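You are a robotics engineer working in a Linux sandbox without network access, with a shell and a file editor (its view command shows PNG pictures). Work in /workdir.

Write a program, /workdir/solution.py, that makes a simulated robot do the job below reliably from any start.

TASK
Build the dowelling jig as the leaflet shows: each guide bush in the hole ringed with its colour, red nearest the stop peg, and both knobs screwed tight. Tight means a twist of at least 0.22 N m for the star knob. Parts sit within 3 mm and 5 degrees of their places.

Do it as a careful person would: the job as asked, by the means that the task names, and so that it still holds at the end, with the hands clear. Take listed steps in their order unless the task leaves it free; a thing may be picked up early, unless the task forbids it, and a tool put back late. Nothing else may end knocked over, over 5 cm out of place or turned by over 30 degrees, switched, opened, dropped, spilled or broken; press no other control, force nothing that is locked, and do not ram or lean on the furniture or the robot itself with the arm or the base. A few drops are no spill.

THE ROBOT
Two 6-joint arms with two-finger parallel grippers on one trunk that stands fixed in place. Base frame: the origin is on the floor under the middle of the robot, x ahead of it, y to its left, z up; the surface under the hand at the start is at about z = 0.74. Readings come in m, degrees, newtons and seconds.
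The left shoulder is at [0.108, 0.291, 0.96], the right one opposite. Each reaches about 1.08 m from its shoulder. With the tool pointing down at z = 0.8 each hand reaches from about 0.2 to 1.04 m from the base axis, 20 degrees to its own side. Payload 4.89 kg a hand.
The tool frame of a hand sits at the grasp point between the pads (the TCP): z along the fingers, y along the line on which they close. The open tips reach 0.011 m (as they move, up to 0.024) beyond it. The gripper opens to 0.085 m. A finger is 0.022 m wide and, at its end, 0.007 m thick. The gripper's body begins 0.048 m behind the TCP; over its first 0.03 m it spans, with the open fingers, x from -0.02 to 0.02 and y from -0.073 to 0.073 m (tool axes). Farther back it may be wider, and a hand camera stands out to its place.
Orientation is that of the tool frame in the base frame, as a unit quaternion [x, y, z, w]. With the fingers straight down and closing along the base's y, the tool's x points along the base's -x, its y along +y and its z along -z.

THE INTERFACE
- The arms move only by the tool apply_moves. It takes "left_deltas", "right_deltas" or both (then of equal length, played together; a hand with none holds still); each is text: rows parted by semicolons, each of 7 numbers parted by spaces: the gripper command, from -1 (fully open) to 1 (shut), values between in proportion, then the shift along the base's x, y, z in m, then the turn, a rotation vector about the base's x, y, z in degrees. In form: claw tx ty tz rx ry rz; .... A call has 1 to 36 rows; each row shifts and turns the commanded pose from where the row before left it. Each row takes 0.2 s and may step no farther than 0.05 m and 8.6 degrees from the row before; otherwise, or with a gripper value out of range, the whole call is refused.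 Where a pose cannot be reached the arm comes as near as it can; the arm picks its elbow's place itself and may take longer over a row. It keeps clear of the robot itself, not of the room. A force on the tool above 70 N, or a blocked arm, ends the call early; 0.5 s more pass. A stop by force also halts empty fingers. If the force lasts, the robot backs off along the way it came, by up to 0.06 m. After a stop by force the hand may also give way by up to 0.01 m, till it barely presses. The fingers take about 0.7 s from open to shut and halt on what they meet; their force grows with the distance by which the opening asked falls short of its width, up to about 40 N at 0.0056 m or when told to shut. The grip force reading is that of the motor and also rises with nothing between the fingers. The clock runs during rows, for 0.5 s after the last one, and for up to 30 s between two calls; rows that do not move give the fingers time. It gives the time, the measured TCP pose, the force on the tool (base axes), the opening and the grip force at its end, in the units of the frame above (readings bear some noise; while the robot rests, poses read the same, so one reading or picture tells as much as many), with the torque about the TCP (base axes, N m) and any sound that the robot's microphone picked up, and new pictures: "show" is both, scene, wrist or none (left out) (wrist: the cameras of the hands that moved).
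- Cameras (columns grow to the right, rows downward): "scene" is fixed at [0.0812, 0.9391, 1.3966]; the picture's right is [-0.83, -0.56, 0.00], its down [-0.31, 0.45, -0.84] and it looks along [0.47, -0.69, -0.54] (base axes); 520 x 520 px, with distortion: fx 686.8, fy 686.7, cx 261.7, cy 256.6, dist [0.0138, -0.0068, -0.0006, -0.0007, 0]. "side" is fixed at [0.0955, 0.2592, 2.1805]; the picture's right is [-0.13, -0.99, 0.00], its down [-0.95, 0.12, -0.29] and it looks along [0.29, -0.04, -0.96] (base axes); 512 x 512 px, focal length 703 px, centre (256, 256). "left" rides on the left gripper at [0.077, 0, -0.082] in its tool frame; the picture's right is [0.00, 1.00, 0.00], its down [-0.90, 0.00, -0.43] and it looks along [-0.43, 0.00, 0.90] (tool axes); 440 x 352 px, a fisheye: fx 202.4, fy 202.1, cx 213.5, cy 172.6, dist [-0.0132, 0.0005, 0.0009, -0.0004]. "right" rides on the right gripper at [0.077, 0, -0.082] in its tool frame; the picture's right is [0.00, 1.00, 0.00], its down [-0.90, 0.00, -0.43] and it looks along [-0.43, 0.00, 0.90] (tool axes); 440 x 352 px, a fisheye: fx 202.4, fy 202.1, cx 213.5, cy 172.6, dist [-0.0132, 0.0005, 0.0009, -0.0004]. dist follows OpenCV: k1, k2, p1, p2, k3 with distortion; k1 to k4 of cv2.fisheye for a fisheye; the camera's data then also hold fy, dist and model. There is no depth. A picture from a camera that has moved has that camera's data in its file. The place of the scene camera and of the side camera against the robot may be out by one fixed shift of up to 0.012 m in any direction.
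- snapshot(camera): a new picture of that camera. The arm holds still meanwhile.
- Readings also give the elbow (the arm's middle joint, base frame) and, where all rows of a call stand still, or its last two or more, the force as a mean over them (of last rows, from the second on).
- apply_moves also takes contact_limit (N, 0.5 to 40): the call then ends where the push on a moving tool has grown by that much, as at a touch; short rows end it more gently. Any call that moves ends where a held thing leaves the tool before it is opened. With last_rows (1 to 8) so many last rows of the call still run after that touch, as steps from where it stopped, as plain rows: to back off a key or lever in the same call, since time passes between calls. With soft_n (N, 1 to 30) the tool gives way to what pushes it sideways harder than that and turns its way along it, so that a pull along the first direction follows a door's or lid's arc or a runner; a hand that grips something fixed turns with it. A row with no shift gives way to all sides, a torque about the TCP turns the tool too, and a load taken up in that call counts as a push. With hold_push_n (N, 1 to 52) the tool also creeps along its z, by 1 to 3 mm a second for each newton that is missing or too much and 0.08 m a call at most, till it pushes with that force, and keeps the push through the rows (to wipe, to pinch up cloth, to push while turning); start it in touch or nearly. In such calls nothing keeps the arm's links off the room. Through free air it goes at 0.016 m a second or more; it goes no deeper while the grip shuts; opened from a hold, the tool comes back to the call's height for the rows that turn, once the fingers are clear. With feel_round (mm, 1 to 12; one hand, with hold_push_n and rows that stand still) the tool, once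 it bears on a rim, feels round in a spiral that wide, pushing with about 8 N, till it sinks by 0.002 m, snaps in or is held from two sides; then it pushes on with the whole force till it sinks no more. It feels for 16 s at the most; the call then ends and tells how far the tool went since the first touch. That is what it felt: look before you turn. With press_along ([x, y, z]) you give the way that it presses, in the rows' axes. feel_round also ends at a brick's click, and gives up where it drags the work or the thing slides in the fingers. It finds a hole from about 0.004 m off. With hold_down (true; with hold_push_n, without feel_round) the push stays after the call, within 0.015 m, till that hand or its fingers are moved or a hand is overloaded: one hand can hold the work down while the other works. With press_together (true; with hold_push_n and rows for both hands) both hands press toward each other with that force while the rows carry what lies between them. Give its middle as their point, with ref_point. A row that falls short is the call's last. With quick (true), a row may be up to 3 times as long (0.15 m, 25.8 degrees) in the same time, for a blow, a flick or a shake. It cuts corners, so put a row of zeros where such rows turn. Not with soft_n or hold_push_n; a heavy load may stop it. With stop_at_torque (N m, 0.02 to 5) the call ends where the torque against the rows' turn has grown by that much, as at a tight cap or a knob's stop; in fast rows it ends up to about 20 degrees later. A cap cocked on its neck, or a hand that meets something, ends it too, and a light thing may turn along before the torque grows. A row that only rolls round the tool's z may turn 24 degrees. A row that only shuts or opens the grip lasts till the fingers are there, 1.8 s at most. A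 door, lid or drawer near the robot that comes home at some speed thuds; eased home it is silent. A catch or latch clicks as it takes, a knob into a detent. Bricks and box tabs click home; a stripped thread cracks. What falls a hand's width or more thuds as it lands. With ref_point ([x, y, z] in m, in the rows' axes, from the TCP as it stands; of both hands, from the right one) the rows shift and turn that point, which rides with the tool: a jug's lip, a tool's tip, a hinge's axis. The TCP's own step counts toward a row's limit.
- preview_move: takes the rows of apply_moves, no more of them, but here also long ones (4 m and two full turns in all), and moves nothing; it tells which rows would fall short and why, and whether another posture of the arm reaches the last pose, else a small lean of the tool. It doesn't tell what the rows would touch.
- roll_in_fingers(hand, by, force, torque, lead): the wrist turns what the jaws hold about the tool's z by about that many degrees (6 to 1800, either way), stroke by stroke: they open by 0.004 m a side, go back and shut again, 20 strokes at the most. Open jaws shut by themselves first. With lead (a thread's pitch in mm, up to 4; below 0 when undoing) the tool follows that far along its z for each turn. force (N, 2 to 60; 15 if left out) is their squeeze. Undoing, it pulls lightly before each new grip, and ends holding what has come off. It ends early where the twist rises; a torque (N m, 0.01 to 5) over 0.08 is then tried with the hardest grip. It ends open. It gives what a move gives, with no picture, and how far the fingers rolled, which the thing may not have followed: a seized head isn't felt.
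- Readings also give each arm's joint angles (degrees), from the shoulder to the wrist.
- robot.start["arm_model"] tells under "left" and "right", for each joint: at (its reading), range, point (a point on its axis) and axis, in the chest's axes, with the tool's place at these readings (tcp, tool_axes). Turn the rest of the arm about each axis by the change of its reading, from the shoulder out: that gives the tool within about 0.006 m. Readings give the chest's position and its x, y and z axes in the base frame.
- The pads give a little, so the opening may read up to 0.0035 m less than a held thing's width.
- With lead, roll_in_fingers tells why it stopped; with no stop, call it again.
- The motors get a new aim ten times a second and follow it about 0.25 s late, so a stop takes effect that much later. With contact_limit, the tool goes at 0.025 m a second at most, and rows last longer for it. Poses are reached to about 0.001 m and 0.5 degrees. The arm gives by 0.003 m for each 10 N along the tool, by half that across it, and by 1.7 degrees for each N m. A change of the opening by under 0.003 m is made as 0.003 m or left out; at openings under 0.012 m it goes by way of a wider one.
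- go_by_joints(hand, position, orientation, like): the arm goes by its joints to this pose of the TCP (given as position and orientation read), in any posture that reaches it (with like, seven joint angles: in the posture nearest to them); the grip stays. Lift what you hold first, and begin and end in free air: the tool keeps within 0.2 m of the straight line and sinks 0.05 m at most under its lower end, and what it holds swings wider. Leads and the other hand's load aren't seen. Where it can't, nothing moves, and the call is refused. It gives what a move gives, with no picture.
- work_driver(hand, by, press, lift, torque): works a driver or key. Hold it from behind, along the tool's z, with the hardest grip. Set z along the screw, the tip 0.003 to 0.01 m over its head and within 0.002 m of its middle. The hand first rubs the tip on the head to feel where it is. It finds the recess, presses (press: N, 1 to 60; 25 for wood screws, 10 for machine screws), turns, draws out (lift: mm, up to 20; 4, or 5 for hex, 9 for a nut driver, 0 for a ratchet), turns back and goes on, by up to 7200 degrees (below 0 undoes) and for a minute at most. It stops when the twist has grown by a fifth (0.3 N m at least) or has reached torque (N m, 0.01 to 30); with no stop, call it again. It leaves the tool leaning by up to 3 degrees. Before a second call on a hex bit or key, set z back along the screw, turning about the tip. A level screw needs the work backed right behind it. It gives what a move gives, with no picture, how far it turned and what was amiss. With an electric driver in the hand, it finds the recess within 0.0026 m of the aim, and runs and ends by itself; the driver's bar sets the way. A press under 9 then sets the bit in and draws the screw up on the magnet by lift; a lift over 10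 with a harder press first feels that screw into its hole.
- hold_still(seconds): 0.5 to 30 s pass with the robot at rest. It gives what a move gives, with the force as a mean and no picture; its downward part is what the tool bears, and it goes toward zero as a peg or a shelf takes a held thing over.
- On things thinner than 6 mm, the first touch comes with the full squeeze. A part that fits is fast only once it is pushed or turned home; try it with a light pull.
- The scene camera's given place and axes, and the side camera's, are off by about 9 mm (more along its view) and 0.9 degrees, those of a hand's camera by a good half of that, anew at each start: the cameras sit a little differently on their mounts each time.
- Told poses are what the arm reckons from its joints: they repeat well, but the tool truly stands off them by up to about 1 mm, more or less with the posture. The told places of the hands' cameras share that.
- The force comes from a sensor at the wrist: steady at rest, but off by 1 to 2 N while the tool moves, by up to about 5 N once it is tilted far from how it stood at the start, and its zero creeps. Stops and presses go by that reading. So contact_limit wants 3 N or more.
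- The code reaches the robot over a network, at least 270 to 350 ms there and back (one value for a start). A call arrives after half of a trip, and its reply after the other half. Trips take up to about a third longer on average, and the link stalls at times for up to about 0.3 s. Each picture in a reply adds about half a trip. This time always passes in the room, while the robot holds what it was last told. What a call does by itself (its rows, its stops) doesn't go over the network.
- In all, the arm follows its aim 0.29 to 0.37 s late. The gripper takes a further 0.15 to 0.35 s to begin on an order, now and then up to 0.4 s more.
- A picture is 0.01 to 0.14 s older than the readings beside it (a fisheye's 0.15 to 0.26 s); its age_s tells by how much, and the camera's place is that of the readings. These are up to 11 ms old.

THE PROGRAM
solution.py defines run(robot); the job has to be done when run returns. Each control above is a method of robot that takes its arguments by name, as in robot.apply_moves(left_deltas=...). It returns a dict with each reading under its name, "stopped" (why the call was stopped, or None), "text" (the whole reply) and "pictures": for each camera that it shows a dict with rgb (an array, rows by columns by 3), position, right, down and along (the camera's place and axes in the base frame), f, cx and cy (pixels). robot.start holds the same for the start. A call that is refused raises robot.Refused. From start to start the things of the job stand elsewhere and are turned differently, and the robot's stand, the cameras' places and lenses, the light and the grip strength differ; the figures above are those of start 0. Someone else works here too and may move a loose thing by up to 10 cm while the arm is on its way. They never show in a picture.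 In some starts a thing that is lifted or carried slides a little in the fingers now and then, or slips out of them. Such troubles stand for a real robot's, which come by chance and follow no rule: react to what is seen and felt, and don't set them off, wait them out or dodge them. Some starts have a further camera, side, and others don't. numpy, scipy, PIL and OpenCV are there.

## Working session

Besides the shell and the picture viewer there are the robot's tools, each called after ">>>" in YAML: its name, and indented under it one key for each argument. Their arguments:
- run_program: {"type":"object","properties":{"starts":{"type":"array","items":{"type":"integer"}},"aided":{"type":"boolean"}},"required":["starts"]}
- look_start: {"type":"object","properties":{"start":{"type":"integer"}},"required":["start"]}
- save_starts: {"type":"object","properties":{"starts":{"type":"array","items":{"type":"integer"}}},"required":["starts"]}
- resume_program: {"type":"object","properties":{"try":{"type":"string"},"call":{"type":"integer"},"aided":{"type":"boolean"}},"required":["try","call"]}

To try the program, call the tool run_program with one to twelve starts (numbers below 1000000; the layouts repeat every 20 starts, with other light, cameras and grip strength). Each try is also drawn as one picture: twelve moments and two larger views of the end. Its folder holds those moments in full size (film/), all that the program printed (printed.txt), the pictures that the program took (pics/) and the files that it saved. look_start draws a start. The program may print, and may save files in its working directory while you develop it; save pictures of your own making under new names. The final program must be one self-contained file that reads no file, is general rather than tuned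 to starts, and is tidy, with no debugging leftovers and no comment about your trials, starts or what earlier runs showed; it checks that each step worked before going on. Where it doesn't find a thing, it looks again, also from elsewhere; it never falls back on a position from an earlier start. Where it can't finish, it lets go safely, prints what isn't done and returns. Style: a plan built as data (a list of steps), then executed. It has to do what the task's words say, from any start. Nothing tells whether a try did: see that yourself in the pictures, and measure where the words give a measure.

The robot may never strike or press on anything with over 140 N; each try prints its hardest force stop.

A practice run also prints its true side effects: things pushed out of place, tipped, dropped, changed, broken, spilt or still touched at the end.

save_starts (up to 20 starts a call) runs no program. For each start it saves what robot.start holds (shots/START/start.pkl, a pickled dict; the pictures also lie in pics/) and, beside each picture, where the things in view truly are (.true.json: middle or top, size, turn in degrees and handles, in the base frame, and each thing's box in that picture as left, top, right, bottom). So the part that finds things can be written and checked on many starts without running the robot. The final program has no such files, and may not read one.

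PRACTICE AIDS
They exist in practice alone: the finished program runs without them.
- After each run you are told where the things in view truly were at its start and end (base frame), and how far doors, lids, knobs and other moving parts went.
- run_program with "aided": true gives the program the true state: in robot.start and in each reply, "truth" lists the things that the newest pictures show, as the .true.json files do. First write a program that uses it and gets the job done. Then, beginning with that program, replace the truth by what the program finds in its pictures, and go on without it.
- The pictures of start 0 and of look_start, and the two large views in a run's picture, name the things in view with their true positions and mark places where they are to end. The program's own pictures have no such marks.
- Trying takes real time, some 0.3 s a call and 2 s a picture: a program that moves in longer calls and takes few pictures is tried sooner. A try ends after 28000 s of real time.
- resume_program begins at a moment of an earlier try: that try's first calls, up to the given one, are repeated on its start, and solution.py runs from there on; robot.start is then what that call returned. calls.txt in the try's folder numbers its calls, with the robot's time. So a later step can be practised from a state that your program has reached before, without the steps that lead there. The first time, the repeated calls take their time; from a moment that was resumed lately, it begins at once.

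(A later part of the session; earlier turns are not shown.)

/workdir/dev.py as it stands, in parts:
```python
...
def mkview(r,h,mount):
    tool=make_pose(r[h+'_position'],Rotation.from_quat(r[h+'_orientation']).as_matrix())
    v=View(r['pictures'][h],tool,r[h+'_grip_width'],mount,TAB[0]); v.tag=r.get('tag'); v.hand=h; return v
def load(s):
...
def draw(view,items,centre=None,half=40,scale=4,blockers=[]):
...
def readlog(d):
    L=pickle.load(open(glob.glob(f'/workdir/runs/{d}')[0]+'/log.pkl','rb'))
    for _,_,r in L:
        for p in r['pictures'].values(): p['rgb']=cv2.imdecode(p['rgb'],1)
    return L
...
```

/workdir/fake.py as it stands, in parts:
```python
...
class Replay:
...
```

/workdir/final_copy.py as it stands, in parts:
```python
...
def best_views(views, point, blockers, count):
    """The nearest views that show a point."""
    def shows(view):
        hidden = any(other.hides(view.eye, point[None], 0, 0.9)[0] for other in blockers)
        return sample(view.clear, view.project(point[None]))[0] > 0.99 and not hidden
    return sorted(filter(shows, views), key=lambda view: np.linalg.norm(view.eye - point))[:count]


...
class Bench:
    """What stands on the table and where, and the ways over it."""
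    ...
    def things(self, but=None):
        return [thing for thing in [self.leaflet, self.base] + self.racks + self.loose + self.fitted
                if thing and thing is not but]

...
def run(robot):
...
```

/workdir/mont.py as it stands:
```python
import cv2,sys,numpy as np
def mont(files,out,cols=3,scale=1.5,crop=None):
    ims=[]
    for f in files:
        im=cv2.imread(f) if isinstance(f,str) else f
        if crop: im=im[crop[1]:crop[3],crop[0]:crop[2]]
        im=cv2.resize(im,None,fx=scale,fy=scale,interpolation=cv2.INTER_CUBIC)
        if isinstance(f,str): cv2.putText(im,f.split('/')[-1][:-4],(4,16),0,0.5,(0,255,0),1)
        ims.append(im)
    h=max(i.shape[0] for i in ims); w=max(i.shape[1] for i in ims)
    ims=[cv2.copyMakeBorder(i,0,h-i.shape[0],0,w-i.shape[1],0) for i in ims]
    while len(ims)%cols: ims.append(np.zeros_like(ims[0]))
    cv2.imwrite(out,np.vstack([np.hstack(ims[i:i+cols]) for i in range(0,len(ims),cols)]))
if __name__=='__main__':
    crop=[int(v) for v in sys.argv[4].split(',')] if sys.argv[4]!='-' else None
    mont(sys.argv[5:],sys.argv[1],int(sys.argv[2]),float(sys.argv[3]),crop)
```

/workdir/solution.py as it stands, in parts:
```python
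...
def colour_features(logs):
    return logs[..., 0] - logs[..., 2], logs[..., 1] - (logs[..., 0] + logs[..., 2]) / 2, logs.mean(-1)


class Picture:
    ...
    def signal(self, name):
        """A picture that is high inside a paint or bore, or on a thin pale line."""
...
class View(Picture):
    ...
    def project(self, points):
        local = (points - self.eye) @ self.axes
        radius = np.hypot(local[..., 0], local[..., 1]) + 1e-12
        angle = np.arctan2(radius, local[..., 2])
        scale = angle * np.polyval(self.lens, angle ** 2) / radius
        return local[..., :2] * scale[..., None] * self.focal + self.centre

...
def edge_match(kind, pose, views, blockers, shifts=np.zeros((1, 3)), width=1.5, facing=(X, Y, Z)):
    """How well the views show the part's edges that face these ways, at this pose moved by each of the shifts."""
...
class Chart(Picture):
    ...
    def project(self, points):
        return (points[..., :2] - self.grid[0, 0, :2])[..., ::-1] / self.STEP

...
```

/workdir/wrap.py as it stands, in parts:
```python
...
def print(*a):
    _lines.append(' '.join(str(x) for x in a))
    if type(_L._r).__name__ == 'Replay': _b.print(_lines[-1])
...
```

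```bash
cd /workdir; cat src/70_steps.py src/80_plan.py
```

```text
# ---------------------------------------------------------------- picking up

MEETING = (0.48, 0.0, 0.93)
TIPPED, SLANT, BARRED, DRAG = 60, 20, 100, 20
SWINGS = (0, -14, 14, -22, 22, -30, 30)


@dataclass(eq=False)
class Hold:
    """The tool's pose in a part's frame, what the fingers span there, and a cost for being second best."""
    pose: np.ndarray
    width: float
    cost: float = 0.0


def hold_at(spot, width, depth=0.0, cost=0.0):
    """The hold that comes down a spot's z axis until the finger tips are so deep."""
    return Hold(spot @ shift(z=tip_reach(width) - depth) @ DOWN, width, cost)


def top_holds(kind, tips):
    """The holds from which a part can be put in place, with the finger tips at this height of it."""
    if kind.long:
        return [hold_at(turn(Z, end) @ shift(-offset * MM, 0, tips), kind.width, cost=0.02 * rank)
                for rank, offset in enumerate((25, 35, 12, -10)) for end in (0, 180)]
    spans = {yaw: max(kind.width, np.ptp(kind.solids[0].corners @ turn(Z, yaw)[:2, 1]))
             for yaw in range(0, 360, kind.period // 2 or 15)}
    return [hold_at(turn(Z, yaw) @ shift(z=tips), span, cost=(span - kind.width) / (3 * MM))
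            for yaw, span in spans.items()]


def tipped_holds(part):
    """The holds on a part that lies on its side or top which leave room for the other hand."""
    kind, lying = part.kind, lean_of(part.pose) < 135
    facing = turn(X, -90 if lying else 180)
    if kind.long:
        width = kind.deck - kind.stem if lying else kind.width
        return [hold_at(shift(x * MM, 0, kind.middle[2]) @ facing @ turn(Z, yaw), width, depth * MM,
                        cost=0.4 * (abs(x) > 45) + 0.3 * (depth < 9))
                for x in (-97, -45, 45, 97) for yaw in (0, 180) for depth in ((9, 1) if lying else (1,))]
    spot = shift(z=kind.stem - (13 if lying else 2) * MM) @ facing
    depth = ((part.pose @ spot)[2, 3] - part.foot[2] - 3.5 * MM) * lying
    return [hold_at(spot @ turn(Z, yaw), 2 * kind.solids[-1].corners.max(), depth)
            for yaw in range(-90, 270, 180 if lying else 30)]


def end_holds(part):
    """The holds across the ends of a short part that lies on its side."""
    length = part.kind.deck
    spot = flat_pose(*carry(part.pose, length / 2 * Z)[:2], part.foot[2] + 3 * MM, yaw_of(part.pose))
    return [hold_at(invert(part.pose) @ spot @ shift(x=x * MM) @ turn(Z, yaw), length + 2 * MM, cost=0.02 * abs(x))
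            for x in (-5, 0, 5) for yaw in (0, 180)]


def slanted(hold, angle):
    """The hold leant about the line on which the fingers close, which reaches nearer to the robot's body."""
    pivot = np.array([-np.sign(angle) * 6 * MM, 0, tip_reach(hold.width)])
    return Hold(hold.pose @ shift(z=-1.5 * MM) @ turn_about(pivot, Y, angle), hold.width, hold.cost + 0.5)


def by_ends(load):
    return not load.kind.long and abs(load.pose[1, 2]) > 0.7


def slant_of(load):
    """The angle by which the hold on a load is slanted."""
    ahead, _, down = load.pose[:3, 0 if load.kind.long or by_ends(load) else 2]
    return -wrap(np.arctan2(ahead, down) / DEG, 90)


def makeshift(load):
    """Whether the hold on a load only serves to move it to open ground."""
    return by_ends(load) or abs(slant_of(load)) > SLANT / 2


def crowding(tool, opening, things):
    """A cost that grows steeply as the hand comes near to things, or would meet the table."""
    gaps = np.array([gap_to(tool, opening, thing.cloud()) - 0.012 * (thing.kind is LEAFLET) for thing in things])
    lowest = tool[2, 3] + (hand_boxes(opening) * tool[2, :3]).min(1).sum(1).min()
    return np.exp(-gaps / (4 * MM)).sum() + max(TABLE - lowest, 0) / MM


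def strain(arm, point):
    """A cost for stretching out to a point and for reaching over to the other arm's side."""
    across, beyond = -arm.sign * point[1], arm.overreach(point)
    return 0.5 * max(across, 0) + 0.3 * ramp(beyond, -0.06, -0.015) + BARRED * (across > 0.28 or beyond > -0.015)


def awkwardness(arm, tool):
    roll = abs(arm.heading(tool)[1])
    return 0.05 * (roll / 180) ** 2 + BARRED * (roll > 163) + strain(arm, tool[:3, 3])


def over_seat(bench, step):
    """About where the tool stands before it lowers a step's part."""
    return carry(bench.base.pose @ step.seat, (step.entry + step.kind.grip_z + 0.03) * Z)


def cheapest(options):
    return min(options, key=lambda option: option[0])


def best_seat(bench, step, arm, hold):
    """Of the part's right poses on the jig, the one that suits this arm and hold best, after its cost."""
    options = []
    for yaw in range(0, 360, step.kind.period if step.kind.long else 15):
        seat = bench.base.pose @ step.seat @ turn(Z, yaw)
        tool = shift(z=step.short) @ seat @ hold
        options.append((crowding(tool, step.kind.width + SPARE, bench.things()) + awkwardness(arm, tool), seat))
    return cheapest(options)


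def best_meeting(giver, kind, hold):
    """How to hand over a part so held: the cost, the part's pose in the air, and the other hand's hold on it.

    Hands that face each other meet higher up and aslant, which keeps both wrists bent.
    """
    angle = lean_of(hold @ DOWN)
    place = shift(*MEETING) @ flat_pose(0, 0, 0.12 * (angle > 135), 25 * giver.sign * (angle > 135))
    taking, facing = (place @ turn(X, sign * giver.sign * angle / 2) @ DOWN for sign in (1, -1))
    options = []
    for top in top_holds(kind, max(kind.grip_z, kind.stem + MM)):
        giving = taking @ invert(top.pose) @ hold
        askew = 1 - giving[:3, 2] @ facing[:3, 2]
        apart = abs(top.pose[0, 3] - hold[0, 3]) if kind.long else 0.07
        roll = abs(giver.heading(giving)[1])
        cost = 200 * askew + (roll / 180) ** 2 + 20 * abs(apart - 0.07) + BARRED * (roll > 135 or apart < 0.06)
        options.append((cost + top.cost, taking @ invert(top.pose), top))
    return cheapest(options)


def sequel_cost(bench, step, arm, hold):
    """A cost for what follows a grip: setting the part down to grip it anew, handing it over, and putting it in."""
    if makeshift(Thing(step.kind, invert(hold))):
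        return 8
    if lean_of(hold @ DOWN) > TIPPED:
        return best_meeting(arm, step.kind, hold)[0] + min(strain(arm.other, over_seat(bench, step)), 2)
    seating = best_seat(bench, step, arm, hold)[0] if step.kind.long else 0
    return min(seating, 4) + min(strain(arm, over_seat(bench, step)), 2)


def choose_hold(bench, step, part):
    """The arm, hold and opening, within reach, that keep farthest from everything else, now and later."""
    kind = part.kind
    holds = tipped_holds(part) if lean_of(part.pose) > TIPPED else top_holds(kind, kind.grip_z)
    around, options = bench.around(part), []
    hemmed_in = all(crowding(part.pose @ hold.pose, hold.width + SPARE / 2, around) > 0.9 for hold in holds)
    if hemmed_in and TIPPED < lean_of(part.pose) < 135 and not kind.long:
        holds = end_holds(part)
    for hold in holds + [slanted(hold, angle) for hold in holds for angle in (-SLANT, SLANT)]:
        tool = part.pose @ hold.pose
        now, opening = cheapest([(crowding(tool, hold.width + spare, around) + cost, hold.width + spare)
                                 for spare, cost in ((SPARE, 0), (SPARE / 2, 0.15))])
        now += sum(distance(tool, failed) < 5 * MM and np.linalg.norm(turn_between(tool, failed)) < 40
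                   for failed in bench.failed_grips)
        for arm in bench.rig.arms:
            if arm.overreach(tool[:3, 3]) < -8 * MM:
                cost = hold.cost + now + awkwardness(arm, tool) + 10 * bench.cramped(arm, tool, 0)
                options.append((cost + sequel_cost(bench, step, arm, hold.pose), arm, hold, opening))
    for _, arm, hold, opening in sorted(options, key=lambda option: option[0]):
        print(f'  hold cost {_:.2f}', arm.side, round(arm.heading(part.pose @ hold.pose)[1]), hold.pose[:3, 3] / MM, round(opening / MM))  # DEV
        bench.park(arm.other)
        if arm.reaches(bench.route(arm, shift(x=-0.005, z=-0.005) @ part.pose @ hold.pose)):
            return arm, hold, opening
    raise Lost(part, 'is out of reach')


def nearest_twin(thing, pose):
    """Of the poses in which a thing looks the same, the one nearest to a pose."""
    skew = yaw_of(invert(pose) @ thing.pose)
    return thing.pose @ turn(Z, (wrap(skew, thing.kind.period) if thing.kind.period else 0) - skew)


def drag_clear(bench, arm, part):
    """Sets the shut fingers on a part that is too hemmed in to be gripped, and draws it toward open ground."""
    around = bench.around(part)
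    others = np.concatenate([thing.cloud()[:, :2] for thing in around])

    def room(point):
        return min(np.linalg.norm(others - point, axis=1).min(), cv2.pointPolygonTest(bench.rig.table, point, True))

    way = max(circle(2 * DRAG), key=lambda way: sum(room(part.middle[:2] + share * way) for share in (0.5, 1, 2)))
    spot, bearing = part.middle[:2] + 3 * MM * unit(way), np.arctan2(way[1], way[0]) / DEG
    tools = [hand_pose(*spot, part.top + tip_reach(0), bearing + yaw) for yaw in (0, 180)]
    tool = min(tools, key=lambda tool: crowding(tool, 0, around) + awkwardness(arm, tool))
    arm.go(at_height(arm.pose, part.top + 0.08))
    arm.set_opening(0)
    arm.go(*bench.route(arm, shift(z=0.01) @ tool))
    if arm.go(shift(z=-4 * MM) @ tool, stride=0.002, contact_limit=3):
        arm.go(shift(*way) @ arm.pose, stride=0.002, hold_push_n=4)
    note('dragged', way / MM, (arm.pose[:3, 3] - tool[:3, 3]) / MM, arm.read('force'))  # DEV
    arm.go(shift(z=0.02) @ arm.pose, stride=0.005)


def take_hold(bench, step):
    """Comes down on a part for a step, looking twice on the way, and grips it."""
    seat = carry(bench.base.pose, step.seat[:3, 3])
    parts = [thing for thing in bench.loose if thing.kind.name == step.kind.name]
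    part = min(parts, key=lambda thing: np.linalg.norm(thing.middle - seat))
    arm, hold, arm.asked_opening = choose_hold(bench, step, part)
    clear = part.top + 5 * MM - carry(part.pose @ hold.pose, tip_reach(hold.width) * Z)[2]
    for look, back in ((partial(bench.look_from, arm), clear + 0.05), (arm.look, clear)):
        seen = follow(part, [look(part.pose @ hold.pose @ shift(z=-back))], bench.things(but=part))
        print(f'  seen {seen.match:.2f}', (seen.middle - part.middle)[:2] / MM, round(lean_of(seen.pose)))  # DEV
        if seen.match < part.kind.least_match * (0.6 if np.linalg.norm(seen.middle - part.middle) < 2 * MM else 1):
            bench.failed_grips.append(part.pose @ hold.pose)
            raise Lost(part, 'is not where it was')
        part.pose = nearest_twin(seen, part.pose)
    tool = part.pose @ hold.pose
    arm.go(tool, stride=0.004, contact_limit=5)
    note('at', (invert(tool) @ arm.pose)[:3, 3] / MM, arm.rig.reading['stopped'])  # DEV
    miss = carry(invert(arm.pose), tool[:3, 3])
    load = Thing(part.kind, shift(miss[0], 0, miss[2]) @ invert(hold.pose))
    if np.linalg.norm(miss) > max(3 * MM, 0.45 * (clear - 5 * MM)) or not arm.grip(load, hold.width):
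        bench.failed_grips.append(tool)
        lodged = any(thing.contains(part.foot + (3 * MM - part.kind.perch) * Z, 0) for thing in bench.things(but=part))
        if crowding(tool, arm.opening, bench.around(part)) > 0.7 and not lodged:
            drag_clear(bench, arm, part)
        raise Lost(part, 'could not be gripped')
    bench.loose.remove(part)


def lift(arm, height, most_pull):
    part = arm.held
    if arm.go(shift(z=height) @ arm.pose, stride=0.005, rest=0, contact_limit=most_pull):
        arm.release()
        raise Lost(part, 'does not come free')


def sight_load(arm, view):
    """Measures how the part lies in the fingers, and tells how well it showed.

    A short one slides only along them. A knob may also swing between them, and cannot be screwed on then.
    """
    kind, axes, guesses = arm.load.kind, view.tool[:3, :3], []
    view.held = []
    way, slides = axes[:, 0 if kind.long else 2], np.arange(-7, 7.1, 0.5) * MM
    may_swing = kind is KNOB and lean_of(DOWN @ arm.load.pose) < TIPPED
    for swing in SWINGS if may_swing else [0]:
        pose = turn_about(arm.held.middle, axes[:, 1], swing) @ arm.held.pose
        matches = edge_match(kind, pose, [view], [], np.outer(slides, way), width=2.0, facing=[way])
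        matches *= ramp(np.abs(slides), 40 * MM, 0)
        guesses.append((0.12 * bool(swing) - matches.max(), shift(*way * slides[matches.argmax()]) @ pose))
    guess = cheapest(guesses)[1]
    if kind.long:
        seen = refine(kind, guess, [view], [], (2, 0.4, 1.5, 0.3, 3, 1), axes, reaches=(5, 3, 2, 1.5))
    else:
        seen = refine(kind, guess, [view], [], (0.5, 0.4, 2.5, 0.3, 0.5, 3), axes, reaches=(2, 1.5, 1.5))
    load = Thing(kind, invert(view.tool) @ seen.pose)
    print(f'  load {seen.match:.2f}', (load.middle - arm.load.middle) / MM, turn_between(arm.load.pose, load.pose), arm.opening)  # DEV
    if seen.match > kind.least_match:
        arm.load = load
    if may_swing and makeshift(arm.load):
        raise Misheld(f'the {kind.name} has swung in the fingers')
    view.held = [arm.held]
    return seen.match


def hand_over(bench, giver):
    """Passes a tipped part to the other hand, which takes it from its top."""
    taker, kind = giver.other, giver.load.kind
    _, in_air, top = best_meeting(giver, kind, invert(giver.load.pose))
    sight_load(giver, bench.look_from(giver, in_air @ invert(giver.load.pose)))
    taking = giver.held.pose @ top.pose
    taker.asked_opening = top.width + SPARE
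    taker.go(*bench.route(taker, taking @ shift(z=-0.1)), taking @ shift(z=-0.04))
    taker.go(taking, stride=0.004, contact_limit=5)
    note('meet', (invert(taking) @ taker.pose)[:3, 3] / MM, turn_between(taking, taker.pose), bench.rig.reading['stopped'], giver.read('joint angles'), taker.read('joint angles'))  # DEV
    taken = distance(taker.pose, taking) < 3 * MM and taker.grip(Thing(kind, invert(top.pose)), top.width)
    if taken:
        giver.release()
        giver.go(giver.pose @ shift(z=-0.035), stride=0.02)
    taker.go(taker.pose @ shift(z=-0.08), stride=0.02)
    if not taken or taker.opening > top.width + 0.6 * MM:
        raise Misheld(f'the {kind.name} was not handed over squarely')


# ---------------------------------------------------------------- putting in place

KNOB_TORQUE, THREAD_PITCH = 0.35, 1.25
MOST_SLIDE, SEAT_TOLERANCE, LEAST_LOAD_MATCH = 9 * MM, 3 * MM, 0.33


def doubt_hold(bench, step, why):
    """Has the part gripped anew, unless that has been done twice already to no avail."""
    bench.doubted.append(step)
    if bench.doubted.count(step) <= 2:
        raise Misheld(f'the {step.name} {why}')


def line_up(bench, step, arm):
    """Sights the part and the jig, brings the part just over its place, and tells its pose there."""
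    on_base = invert(bench.base.pose) @ best_seat(bench, step, arm, invert(arm.load.pose))[1]
    hover = bench.base.pose @ shift(y=-on_base[1, 3]) @ on_base @ invert(arm.load.pose)
    views = [bench.look_from(arm, at_height(hover, TRAVEL_Z))]
    first_match = sight_load(arm, views[0])
    if not bench.sight_jig(views, ends=not step.kind.long):
        bench.find_jig()
        views = []
    views.append(bench.look_from(arm, shift(z=step.entry + 0.015) @ bench.base.pose @ on_base @ invert(arm.load.pose)))
    last_match = sight_load(arm, views[-1])
    faint = last_match < min(LEAST_LOAD_MATCH, 0.7 * first_match) or max(first_match, last_match) < LEAST_LOAD_MATCH
    if faint:
        doubt_hold(bench, step, 'has shifted in the fingers')
    if not bench.sight_jig(views):
        raise Misfit('the jig is not where it was')
    seat = bench.base.pose @ on_base
    arm.go(shift(z=step.entry + 4 * MM) @ seat @ invert(arm.load.pose), stride=0.01, rest=2)
    return seat


def height_over(arm, seat):
    return arm.held.pose[2, 3] - seat[2, 3]


def note(*words):  # DEV
    print('  ' + ' '.join(str(word)[:70] for word in words))  # DEV


def report(arm, seat, what):  # DEV
    off = invert(seat) @ arm.pose @ arm.load.pose  # DEV
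    print(f'  {what}', off[:3, 3] / MM, turn_between(np.eye(4), off), arm.read('force'), arm.read('wrist_torque')[2], arm.opening, [l[:14] + l[44:80] for l in arm.rig.reading['text'].split('\n') if not l.startswith(('left', 'right', 't:', 'chest', 'truth'))])  # DEV


def lower(step, arm, seat):
    """Lowers the part toward its seat for as long as it gets on, and tells how high over it it is then."""
    goal, before = step.short or -1.5 * MM, np.inf
    while goal + MM < height_over(arm, seat) < before - MM:
        before = height_over(arm, seat)
        arm.go(shift(z=goal - before) @ arm.pose, stride=0.003, contact_limit=6)
        report(arm, seat, 'lowered')  # DEV
    return height_over(arm, seat)


def give_up(step, arm, how):
    """Draws the part back, gently enough to leave the jig where it is."""
    lift(arm, step.entry + 5 * MM, most_pull=5)
    raise Misfit(f'the {step.name} {how}')


def enter(step, arm, seat):
    """Lowers the part into its hole or over its stud, feeling for the way if it, or one end of it, meets the rim."""
    if lower(step, arm, seat) > (SEAT_TOLERANCE if step.kind.long else step.entry - 4 * MM):
        arm.go(rest=3, hold_push_n=10, feel_round=4)
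        report(arm, seat, 'felt')  # DEV
        found = 'held from two sides' in arm.rig.reading['text']
        if lower(step, arm, seat) > step.entry - (0 if found else 4 * MM):
            give_up(step, arm, 'does not go in')


def press_home(step, arm, seat):
    enter(step, arm, seat)
    for force in (12, 28):
        arm.go(rest=10, hold_push_n=force)
        report(arm, seat, 'pushed')  # DEV
        if height_over(arm, seat) < 1.5 * MM:
            break
    if height_over(arm, seat) > MOST_SLIDE:
        give_up(step, arm, 'does not go home')
    arm.release()


def slip_on(step, arm, seat):
    enter(step, arm, seat)
    arm.release()


def tighten(arm):
    """Rolls a knob in the fingers until it is tight."""
    for _ in range(4):
        text = arm.rig.call('roll_in_fingers', hand=arm.side, by=1800, force=15, torque=KNOB_TORQUE,
                            lead=THREAD_PITCH)['text']
        note('rolled', arm.pose[:3, 3] / MM, [l for l in text.split('\n') if not l.startswith(('left', 'right', 't:', 'chest', 'truth'))][-1:], text.split('rolled')[1][:7])  # DEV
        arm.asked_opening = arm.opening
        if 'torque asked for' in text or 'nothing' in text:
            break
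    return 'torque asked for' in text


def screw_tight(step, arm, seat):
    if height_over(arm, seat) > step.entry - 4 * MM:
        enter(step, arm, seat)
    arm.load = None
    if not tighten(arm):
        raise Lost(Thing(step.kind, seat), 'does not come tight')


def check_seated(bench, step, arm):
    """Looks from two sides whether the part sits in its place, and from two more before it judges that it does not."""
    part = Thing(step.kind, bench.base.pose @ step.seat)
    for z, yaws in ((0.92, (-50, 50)), (0.9, (-100, 0, 100))):
        views = bench.look_closely(part.middle, z, yaws, arm)
        if not bench.sight_jig(views, [part], ends=not step.kind.long):
            bench.find_jig()
        part.pose = bench.base.pose @ step.seat
        seen = follow(part, views, bench.things(), rise=3, tip=0.5)
        ends = [part.kind.middle + x * part.kind.long * X for x in (-0.1, 0.1)]
        offsets = carry(seen.pose, ends) - carry(part.pose, ends)
        off = np.linalg.norm(np.maximum(offsets, offsets * (1, 1, 0.5)), axis=1).max()
        print(f'  placed {seen.match:.2f}', (invert(part.pose) @ seen.pose)[:3, 3] / MM, f'{off / MM:.1f}')  # DEV
        if seen.match > 0.22 and off < SEAT_TOLERANCE:
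            spin = yaw_of(invert(part.pose) @ seen.pose) if part.kind is KNOB else 0
            return bench.fitted.append(Thing(part.kind, part.pose @ turn(Z, spin)))
    raise Lost(part, 'does not sit in its place')


def put_away(bench, arm):
    """Sets the hand's load down on a free piece of the table that both arms reach, and gives it as it was let go."""
    level = turn(Z, 90) @ DOWN @ turn(Y, slant_of(arm.load))
    cloud = carry(level, arm.load.cloud()[::3])
    height = TABLE + max(-cloud[:, 2].min(), tip_reach(arm.opening) + MM)
    options = []
    for spot in ground_grid((0.39, 0.76, -0.45, 0.46), 0.03, height).reshape(-1, 3):
        tool = shift(*spot) @ level
        inset = min(cv2.pointPolygonTest(bench.rig.table, point, True) for point in (spot + cloud)[::3, :2].tolist())
        taken = any(thing.contains(spot + cloud, 0.02) for thing in bench.things())
        cost = BARRED * (taken or inset < 0.05 or bench.cramped(arm, tool, 0.02)) + awkwardness(arm, tool)
        cost += crowding(tool, arm.opening + SPARE, bench.things()) + min(strain(arm.other, spot), 2)
        options.append((cost + distance(tool, arm.pose), tool))
    tool = cheapest(options)[1]
    bench.park(arm.other)
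    arm.go(*bench.route(arm, shift(z=0.02) @ tool))
    arm.go(tool, stride=0.003, contact_limit=5)
    arm.go(rest=8, hold_push_n=5)
    part = arm.held
    arm.release()
    return part


# ---------------------------------------------------------------- the plan

ATTEMPTS = 9


@dataclass(eq=False)
class Step:
    """A part, its seat on the base, and how it is put there.

    entry: how far over its seat the part first meets its hole or stud.
    short: how far over its seat it is let go, where the fingers cannot follow it down.
    """
    name: str
    kind: Kind
    action: callable
    seat: np.ndarray
    entry: float
    short: float = 0.0


def in_hole(kind, x, y, z):
    return Step(kind.name, kind, press_home, shift(x * MM, y * MM, z * MM - kind.stem), kind.stem)


def on_stud(name, kind, action, x, z, short=0):
    return Step(name, kind, action, shift(x * MM, STUD_Y * MM, z * MM), (STUD_TOP - z) * MM, short * MM)


BAR_Z = BASE_TOP + SPACER_HEIGHT
BAR_TOP = BAR_Z + BAR_HEIGHT
STUDS = {'first': -STUD_X, 'second': STUD_X}

PLAN = [
    in_hole(PEG, PEG_X, PEG_Y, BASE_TOP),
    in_hole(FENCE, 0, FENCE_Y, BASE_TOP),
    *(on_stud(f'{which} spacer', SPACER, slip_on, x, BASE_TOP, short=4) for which, x in STUDS.items()),
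    on_stud('guide bar', BAR, press_home, 0, BAR_Z),
    *(in_hole(kind, RINGS[kind.paint][0], STUD_Y, BAR_TOP) for kind in (RED, YELLOW, BLUE)),
    *(on_stud(f'{which} washer', WASHER, slip_on, x, BAR_TOP, short=7) for which, x in STUDS.items()),
    *(on_stud(f'{which} knob', KNOB, screw_tight, x, BAR_TOP + WASHER_HEIGHT) for which, x in STUDS.items()),
]


def put_in(bench, step):
    """Takes a step's part, or goes on with it if it is in a hand, and puts it in its place. Tells which arm did."""
    rig = bench.rig
    if not rig.holder:
        take_hold(bench, step)
        arm, seat = rig.holder, bench.base.pose @ step.seat
        x, y, z = carry(invert(seat), arm.held.pose[:3, 3])
        if np.hypot(x, y) < SEAT_TOLERANCE and z < step.entry - 4 * MM and not step.kind.long:
            step.action(step, arm, seat)
            return arm
        lift(arm, 0.02, most_pull=8)
    if makeshift(rig.holder.load):
        raise Misheld(f'the {step.name} has to be moved to open ground first')
    if lean_of(DOWN @ rig.holder.load.pose) > TIPPED:
        hand_over(bench, rig.holder)
    arm = rig.holder
    if strain(arm.other, over_seat(bench, step)) < BARRED < strain(arm, over_seat(bench, step)):
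        doubt_hold(bench, step, 'is in the hand that is too far from its place')
    step.action(step, arm, line_up(bench, step, arm))
    return arm


def carry_out(bench, step):
    """Does a step and checks it.

    A lost part is looked for. If a part fails to go in, the jig is looked for; the second time, the part is set down
    and gripped anew.
    """
    lost, placed_by, misfits, stuck = None, None, 0, False
    for _ in range(ATTEMPTS):
        try:
            if stuck:
                bench.park_both()
            if misfits >= 2:
                lost, misfits = put_away(bench, bench.rig.holder), 0
            elif misfits:
                bench.find_jig()
            if lost:
                bench.find_again(lost)
                lost = None
            placed_by = placed_by or put_in(bench, step)
            return check_seated(bench, step, placed_by)
        except Trouble as trouble:
            print(f'Trouble: {trouble}.')
            stuck = isinstance(trouble, Stuck)
            misfits += {Misfit: 1, Misheld: 2}.get(type(trouble), 0)
            if isinstance(trouble, Lost):
                lost, placed_by, misfits = trouble.thing, None, 0
    raise Trouble(f'the {step.name} could not be fitted')


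def run(robot):
    bench, to_do = Bench(Rig(robot)), list(PLAN)
    try:
        bench.survey([step.kind for step in PLAN])
        while to_do:
            print(to_do[0].name.upper(), len(robot.log), bench.rig.reading['t'])  # DEV
            carry_out(bench, to_do[0])
            to_do.pop(0)
    except (Trouble, robot.Refused) as trouble:
        print(f'Stopped, as {trouble}.')
    try:
        while bench.rig.holder:
            put_away(bench, bench.rig.holder)
        bench.park_both()
    except (Trouble, robot.Refused) as trouble:
        print(f'The hands could not be cleared, as {trouble}.')
    print('Not done: ' + ', '.join(step.name for step in to_do) if to_do else 'The jig is built.')
```

```bash
cd /workdir; ls runs/031_start211 | head -30; ls runs/031_start211/pics | tail -8; cat t7.py; cat dev.py; tail -5 runs/031_start211/calls.txt
```

```text
calls.txt
film
film.png
log.pkl
out.txt
pics
printed.txt
solution.py
490_left.json
490_left.png
490_right.json
490_right.png
492_right.json
492_right.png
493_right.json
493_right.png
from dev import *
d=sys.argv[1]; a,b=int(sys.argv[2]),int(sys.argv[3])
L=readlog(d); ims=[]
for i,(n,k,r) in enumerate(L):
    if a<=i<=b:
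        for h,p in r['pictures'].items():
            im=p['rgb'][...,::-1].copy()
            cv2.putText(im,f'{i} {h} z={r[h+"_position"][2]:.3f}',(60,20),0,0.6,(0,255,255),2)
            ims.append(im)
n=4
while len(ims)%n: ims.append(ims[0]*0)
cv2.imwrite('v/m.png',np.vstack([np.hstack(ims[i:i+n]) for i in range(0,len(ims),n)]))
print(len(ims))
import glob,pickle,os,sys,types,numpy as np,cv2,time
from mont import mont
src=''.join(open(f).read() for f in sorted(glob.glob('/workdir/src/[0-9]*.py')))
open('/workdir/v/sol.py','w').write(src)
sys.path.insert(0,'/workdir/v')
from sol import *
import sol
np.set_printoptions(precision=2,suppress=True,linewidth=170)
CAMR=Rotation.from_euler('xyz',[-25.52,0,90],degrees=True).as_matrix()
TAB=[None]
def mkview(r,h,mount):
    tool=make_pose(r[h+'_position'],Rotation.from_quat(r[h+'_orientation']).as_matrix())
    v=View(r['pictures'][h],tool,r[h+'_grip_width'],mount,TAB[0]); v.tag=r.get('tag'); v.hand=h; return v
def load(s):
    l=pickle.load(open(glob.glob(f'/workdir/runs/00[78]_start{s}')[0]+'/log.pkl','rb'))
    f=f'/workdir/v/cal2_{s}.pkl'
    if os.path.exists(f): M=pickle.load(open(f,'rb'))
    else:
        M={}
        for h in('left','right'):
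            t=time.time()
            M[h],q=calibrate([mkview(r,h,np.zeros(6)) for r in l if r.get('tag') in('cal','survey')])
            old=pickle.load(open(f'/workdir/v/cal{s}.pkl','rb'))[h]
            print(s,h,(M[h]-old)/np.repeat((MM,DEG),3),round(q,2),round(time.time()-t,1))
        pickle.dump(M,open(f,'wb'))
    T=[]
    for r in l:
        for t in r.get('truth',[]):
            if not any(o['name']==t['name'] and np.linalg.norm(np.array(o['centre'])-t['centre'])<0.01 for o in T): T.append(t)
    return [mkview(r,h,M[h]) for r in l[1:] for h in('left','right') if h in r['pictures']],T
KIND={'black jig base':BASE,'stop peg':PEG,'cherry fence':FENCE,'red guide bush':RED,'yellow guide bush':YELLOW,'blue guide bush':BLUE,'maple guide bar':BAR,'walnut spacer':SPACER,'wide washer':WASHER,'star knob':KNOB}
def true_pose(t): return flat_pose(*t['centre'][:2],t['foot_top_z'][0],t['yaw'])
def draw(view,items,centre=None,half=40,scale=4,blockers=[]):
    im=view.rgb[...,::-1].astype(np.uint8)
    c=view.project(np.array(centre)) if centre is not None else np.array([220,176])
    hx,hy=(half,half) if centre is not None else (220,176)
    A=np.array([[scale,0,(hx-c[0])*scale],[0,scale,(hy-c[1])*scale]],float)
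    out=cv2.warpAffine(im,A,(int(2*hx*scale),int(2*hy*scale)),flags=cv2.INTER_CUBIC)
    for kind,pose in items:
        for name,P,S in visible_edges(kind,pose,view,blockers):
            for p in view.project(P)@A[:,:2].T+A[:,2]:
                cv2.circle(out,(int(round(p[0]*16)),int(round(p[1]*16))),14,(0,255,0),-1,cv2.LINE_AA,4)
    return out
def readlog(d):
    L=pickle.load(open(glob.glob(f'/workdir/runs/{d}')[0]+'/log.pkl','rb'))
    for _,_,r in L:
        for p in r['pictures'].values(): p['rgb']=cv2.imdecode(p['rgb'],1)
    return L
def truth_of(layout):
    return load(20+layout%20)[1]
def load2(d):
    TAB[0]=None; L=readlog(d); P=[r for n,k,r in L[1:] if len(r['pictures'])==2][:9]
    f=f"/workdir/v/cal3_{d.replace('*','')}.pkl"
    if os.path.exists(f): M=pickle.load(open(f,'rb'))
    else:
        M={h:calibrate([mkview(r,h,np.zeros(6)) for r in P[1:]])[0] for h in('left','right')}; pickle.dump(M,open(f,'wb'))
    V=[mkview(r,h,M[h]) for r in P for h in('left','right')]
    TAB[0]=table_top(V)
    for v in V: v.refer_to(TAB[0])
    return V,L[0][2].get('truth') and all_truth(L[:10]) or truth_of(int(d.split('start')[1])),M,L
def all_truth(L):
    T=[]
    for _,_,r in L:
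        for t in r.get('truth',[]):
            if not any(o['name']==t['name'] and np.linalg.norm(np.array(o['centre'])-t['centre'])<0.01 for o in T): T.append(t)
    return T
426 3039.4 s apply_moves
427 3073.2 s apply_moves
428 3076.2 s apply_moves
429 3082.7 s apply_moves
430 3117.0 s apply_moves
```

```bash
cd /workdir; cat > t38.py <<'E'
from dev import *
d='031_start211'
L=readlog(d)
P=np.array([0.766,-0.136,0.758])
ims=[]
for i,(n,k,r) in enumerate(L):
    if i<221: continue
    for h in r['pictures']:
        if h in('left','right'):
            v=mkview(r,h,np.zeros(6))
            if np.linalg.norm(v.eye-P)<0.24:
                print(i,h,v.eye,np.linalg.norm(v.eye-P))
                im=draw(v,[],P,50,4); cv2.putText(im,str(i),(5,20),0,0.6,(0,255,255),2); ims.append(im)
    if len(ims)>=8: break
while len(ims)%4: ims.append(ims[0]*0)
cv2.imwrite('v/m.png',np.vstack([np.hstack(ims[i:i+4]) for i in range(0,len(ims),4)]))
E
python3 t38.py; cat fake.py; cat t33.py
```

```text
223 right [ 0.74 -0.22  0.92] 0.18759344338222486
224 right [ 0.74 -0.23  0.87] 0.14925769661896834
243 right [ 0.75 -0.2   0.95] 0.2047047385870683
244 right [ 0.75 -0.09  0.95] 0.20177871542856055
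245 right [ 0.75 -0.09  0.95] 0.20156688716155735
246 right [ 0.75 -0.2   0.95] 0.2054581465895183
253 right [ 0.75 -0.2   0.95] 0.205394474122358
254 right [ 0.75 -0.09  0.95] 0.2017766587095742
# dry run: kinematic robot, pictures from a recorded survey, to catch coding slips
from dev import *
import solution
class Replay:
    Refused=Exception
    def __init__(s,d):
        s.L=readlog(d); s.start=s.L[0][2]; s.i=0
    def __getattr__(s,n):
        def f(**kw):
            if n=='apply_moves' and 'show' not in kw and 'show' in s.L[s.i+1][1]: return s.L[s.i][2]
            s.i+=1
            if s.i>=len(s.L) or s.L[s.i][0]!=n: raise SystemExit(f'log ends at {s.i} {n} {kw}')
            return s.L[s.i][2]
        return f
if __name__=='__main__': solution.run(Replay(sys.argv[1]))
from fake import *
S=solution
old=S.Bench.candidates; n=[0]
def cand(self,kind,count,views,anywhere):
    fits=old(self,kind,count,views,anywhere)
    if kind is S.KNOB and anywhere:
        n[0]+=1
        if n[0]==2:
            known=self.things()
            for r in self.racks: print('rack',r.pose[:3,3],S.yaw_of(r.pose),r.kind.solids[0].corners.min(0),r.kind.solids[0].corners.max(0))
            spot=S.shift(0.516,-0.2317,0.74)
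            vs=S.best_views(views,spot[:3,3]+kind.deck*S.Z,known,4)
            print([round(np.linalg.norm(v.eye-spot[:3,3]),2) for v in vs])
            for tilt in kind.tilts:
                for g in S.slide_search(kind,S.resting_poses(kind,spot,tilt),vs,known,8*MM)[:2]:
                    f=S.refine(kind,g.pose,vs,known,(4,4,.1,.2,.2,6)); print(tilt,round(g.match,2),round(f.match,2),f.middle/MM,f.clashes(known))
            chart=S.Chart(views,0.74+kind.solids[0].z-3*MM)
            allowed=S.free_area(chart,self.rig.table,known)
            for p in chart.peaks(kind.paint,kind.solids[0].corners,[],allowed,30):
                nearest=S.best_views(views,p[:3,3],known,4)
                g=S.slide_search(kind,[S.at_height(p,0.74)],nearest,known,6*MM)[0]
                print(p[:2,3]/MM,round(g.match,2),g.clashes(known))
            h=chart.ring_heat(kind.paint,kind.solids[0].corners); c=chart.project(spot[:3,3]).astype(int)
            sl=np.s_[c[1]-40:c[1]+40,c[0]-40:c[0]+40]
            im=np.hstack([np.clip(chart.logs[sl][...,::-1]*80+128,0,255),np.dstack([chart.signal('black')[sl]*255]*3),np.dstack([h[sl]*600]*3)])
            cv2.imwrite('v/m.png',cv2.resize(im,None,fx=6,fy=6,interpolation=0))
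            raise SystemExit
    return fits
S.Bench.candidates=cand
import io,contextlib
S.run(Replay('028_start206'))
```

View /workdir/v/m.png

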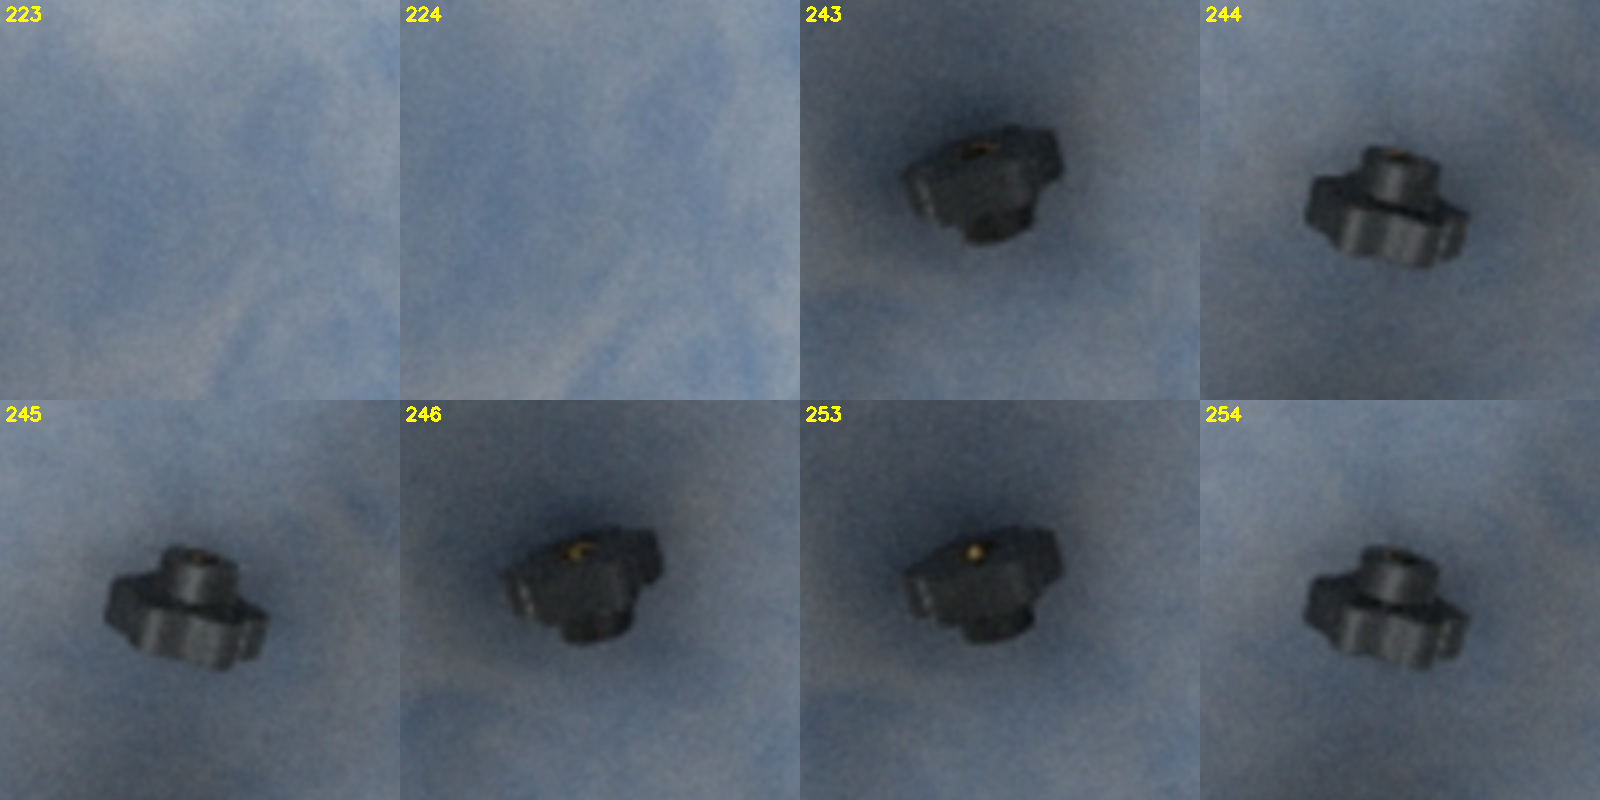

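```bash
cd /workdir; cat > t39.py <<'E'
from fake import *
S=solution
old=S.Bench.candidates; n=[0]
def cand(self,kind,count,views,anywhere):
    fits=old(self,kind,count,views,anywhere)
    if kind is S.KNOB and anywhere:
        n[0]+=1
        if n[0]==2:
            known=self.things()
            f=fits[0]
            vs=S.best_views(views,f.middle,known,4)
            pickle.dump((f.pose,[(v.rgb,v.logs,v.eye,v.axes) for v in vs]),open('v/k211.pkl','wb'))
            import dill
            raise SystemExit
    return fits
S.Bench.candidates=cand
def hook(self,kind,count,views,anywhere):
    fits=old(self,kind,count,views,anywhere)
    if kind is S.KNOB and anywhere:
        n[0]+=1
        if n[0]==2:
            for v in views: v.cache={}
            pickle.dump((fits[0],views,self.things(),self.rig.table),open('v/k211.pkl','wb'))
            raise SystemExit
    return fits
S.Bench.candidates=hook
S.run(Replay('031_start211'))
E
time python3 t39.py 2>&1 | tail -8; ls -la v/k211.pkl
```

```text
  hold cost 0.33 left 45 [ 0.    0.   26.45] 46
  seen 0.52 [-0.41  1.65] 0
  seen 0.52 [ 0.05 -0.07] 0
  at [-0.29 -0.16  0.45] None
  grip 0.0408 34.6
  dragged [-4.45 19.5 ] [-3.54 19.61  0.9 ] [-1.1, -1.8, 3.3]
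Trouble: the star knob could not be gripped.
star knob [(0.65, array([829.64,  32.7 , 754.75]), 0)]
-rw-r--r-- 1 agent agent 37364557 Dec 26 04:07 v/k211.pkl
real	3m5.210s
user	3m54.767s
sys	0m2.278s
```

```bash
cd /workdir; cp v/k211.pkl v/k211a.pkl; sed -i 's/if n\[0\]==2:/if n[0]==4:/' t39.py; time python3 t39.py 2>&1 | tail -4
cat > t40.py <<'E'
from dev import *
import solution as S
f,views,known,table=pickle.load(open('v/k211.pkl','rb'))
vs=S.best_views(views,f.middle,known,4)
rows=[]
for v in vs:
    a=draw(v,[(S.KNOB,f.pose)],f.middle,45,4)
    c=v.project(f.middle)
    A=np.array([[4,0,(45-c[0])*4],[0,4,(45-c[1])*4]],float)
    w,g,l=S.colour_features(v.logs)
    ims=[a]+[cv2.cvtColor(cv2.warpAffine(np.clip(x,0,255).astype(np.uint8),A,(360,360)),cv2.COLOR_GRAY2BGR) for x in (v.signal('black')*255,128+w*300,200+l*100)]
    rows.append(np.hstack(ims))
    print(np.linalg.norm(v.eye-f.middle),S.edge_match(S.KNOB,f.pose,[v],[]))
cv2.imwrite('v/m.png',np.vstack(rows))
E
python3 t40.py
```

```text
  grip 0.0352 34.6
  DROP stopped in row 15 (right hand): the held thing left the tool; the commanded pose is now the measured one [698.84   0.02 928.15] 0.0
Trouble: the star knob slipped out of the fingers.
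star knob [(0.27, array([ 766.13, -141.35,  758.25]), 90)]
0.20231572855734092 [0.29]
0.20237768122227237 [0.22]
0.28115160682271606 [0.49]
0.31139398098977034 [0.3]
real	4m14.719s
user	5m19.569s
sys	0m2.845s
```

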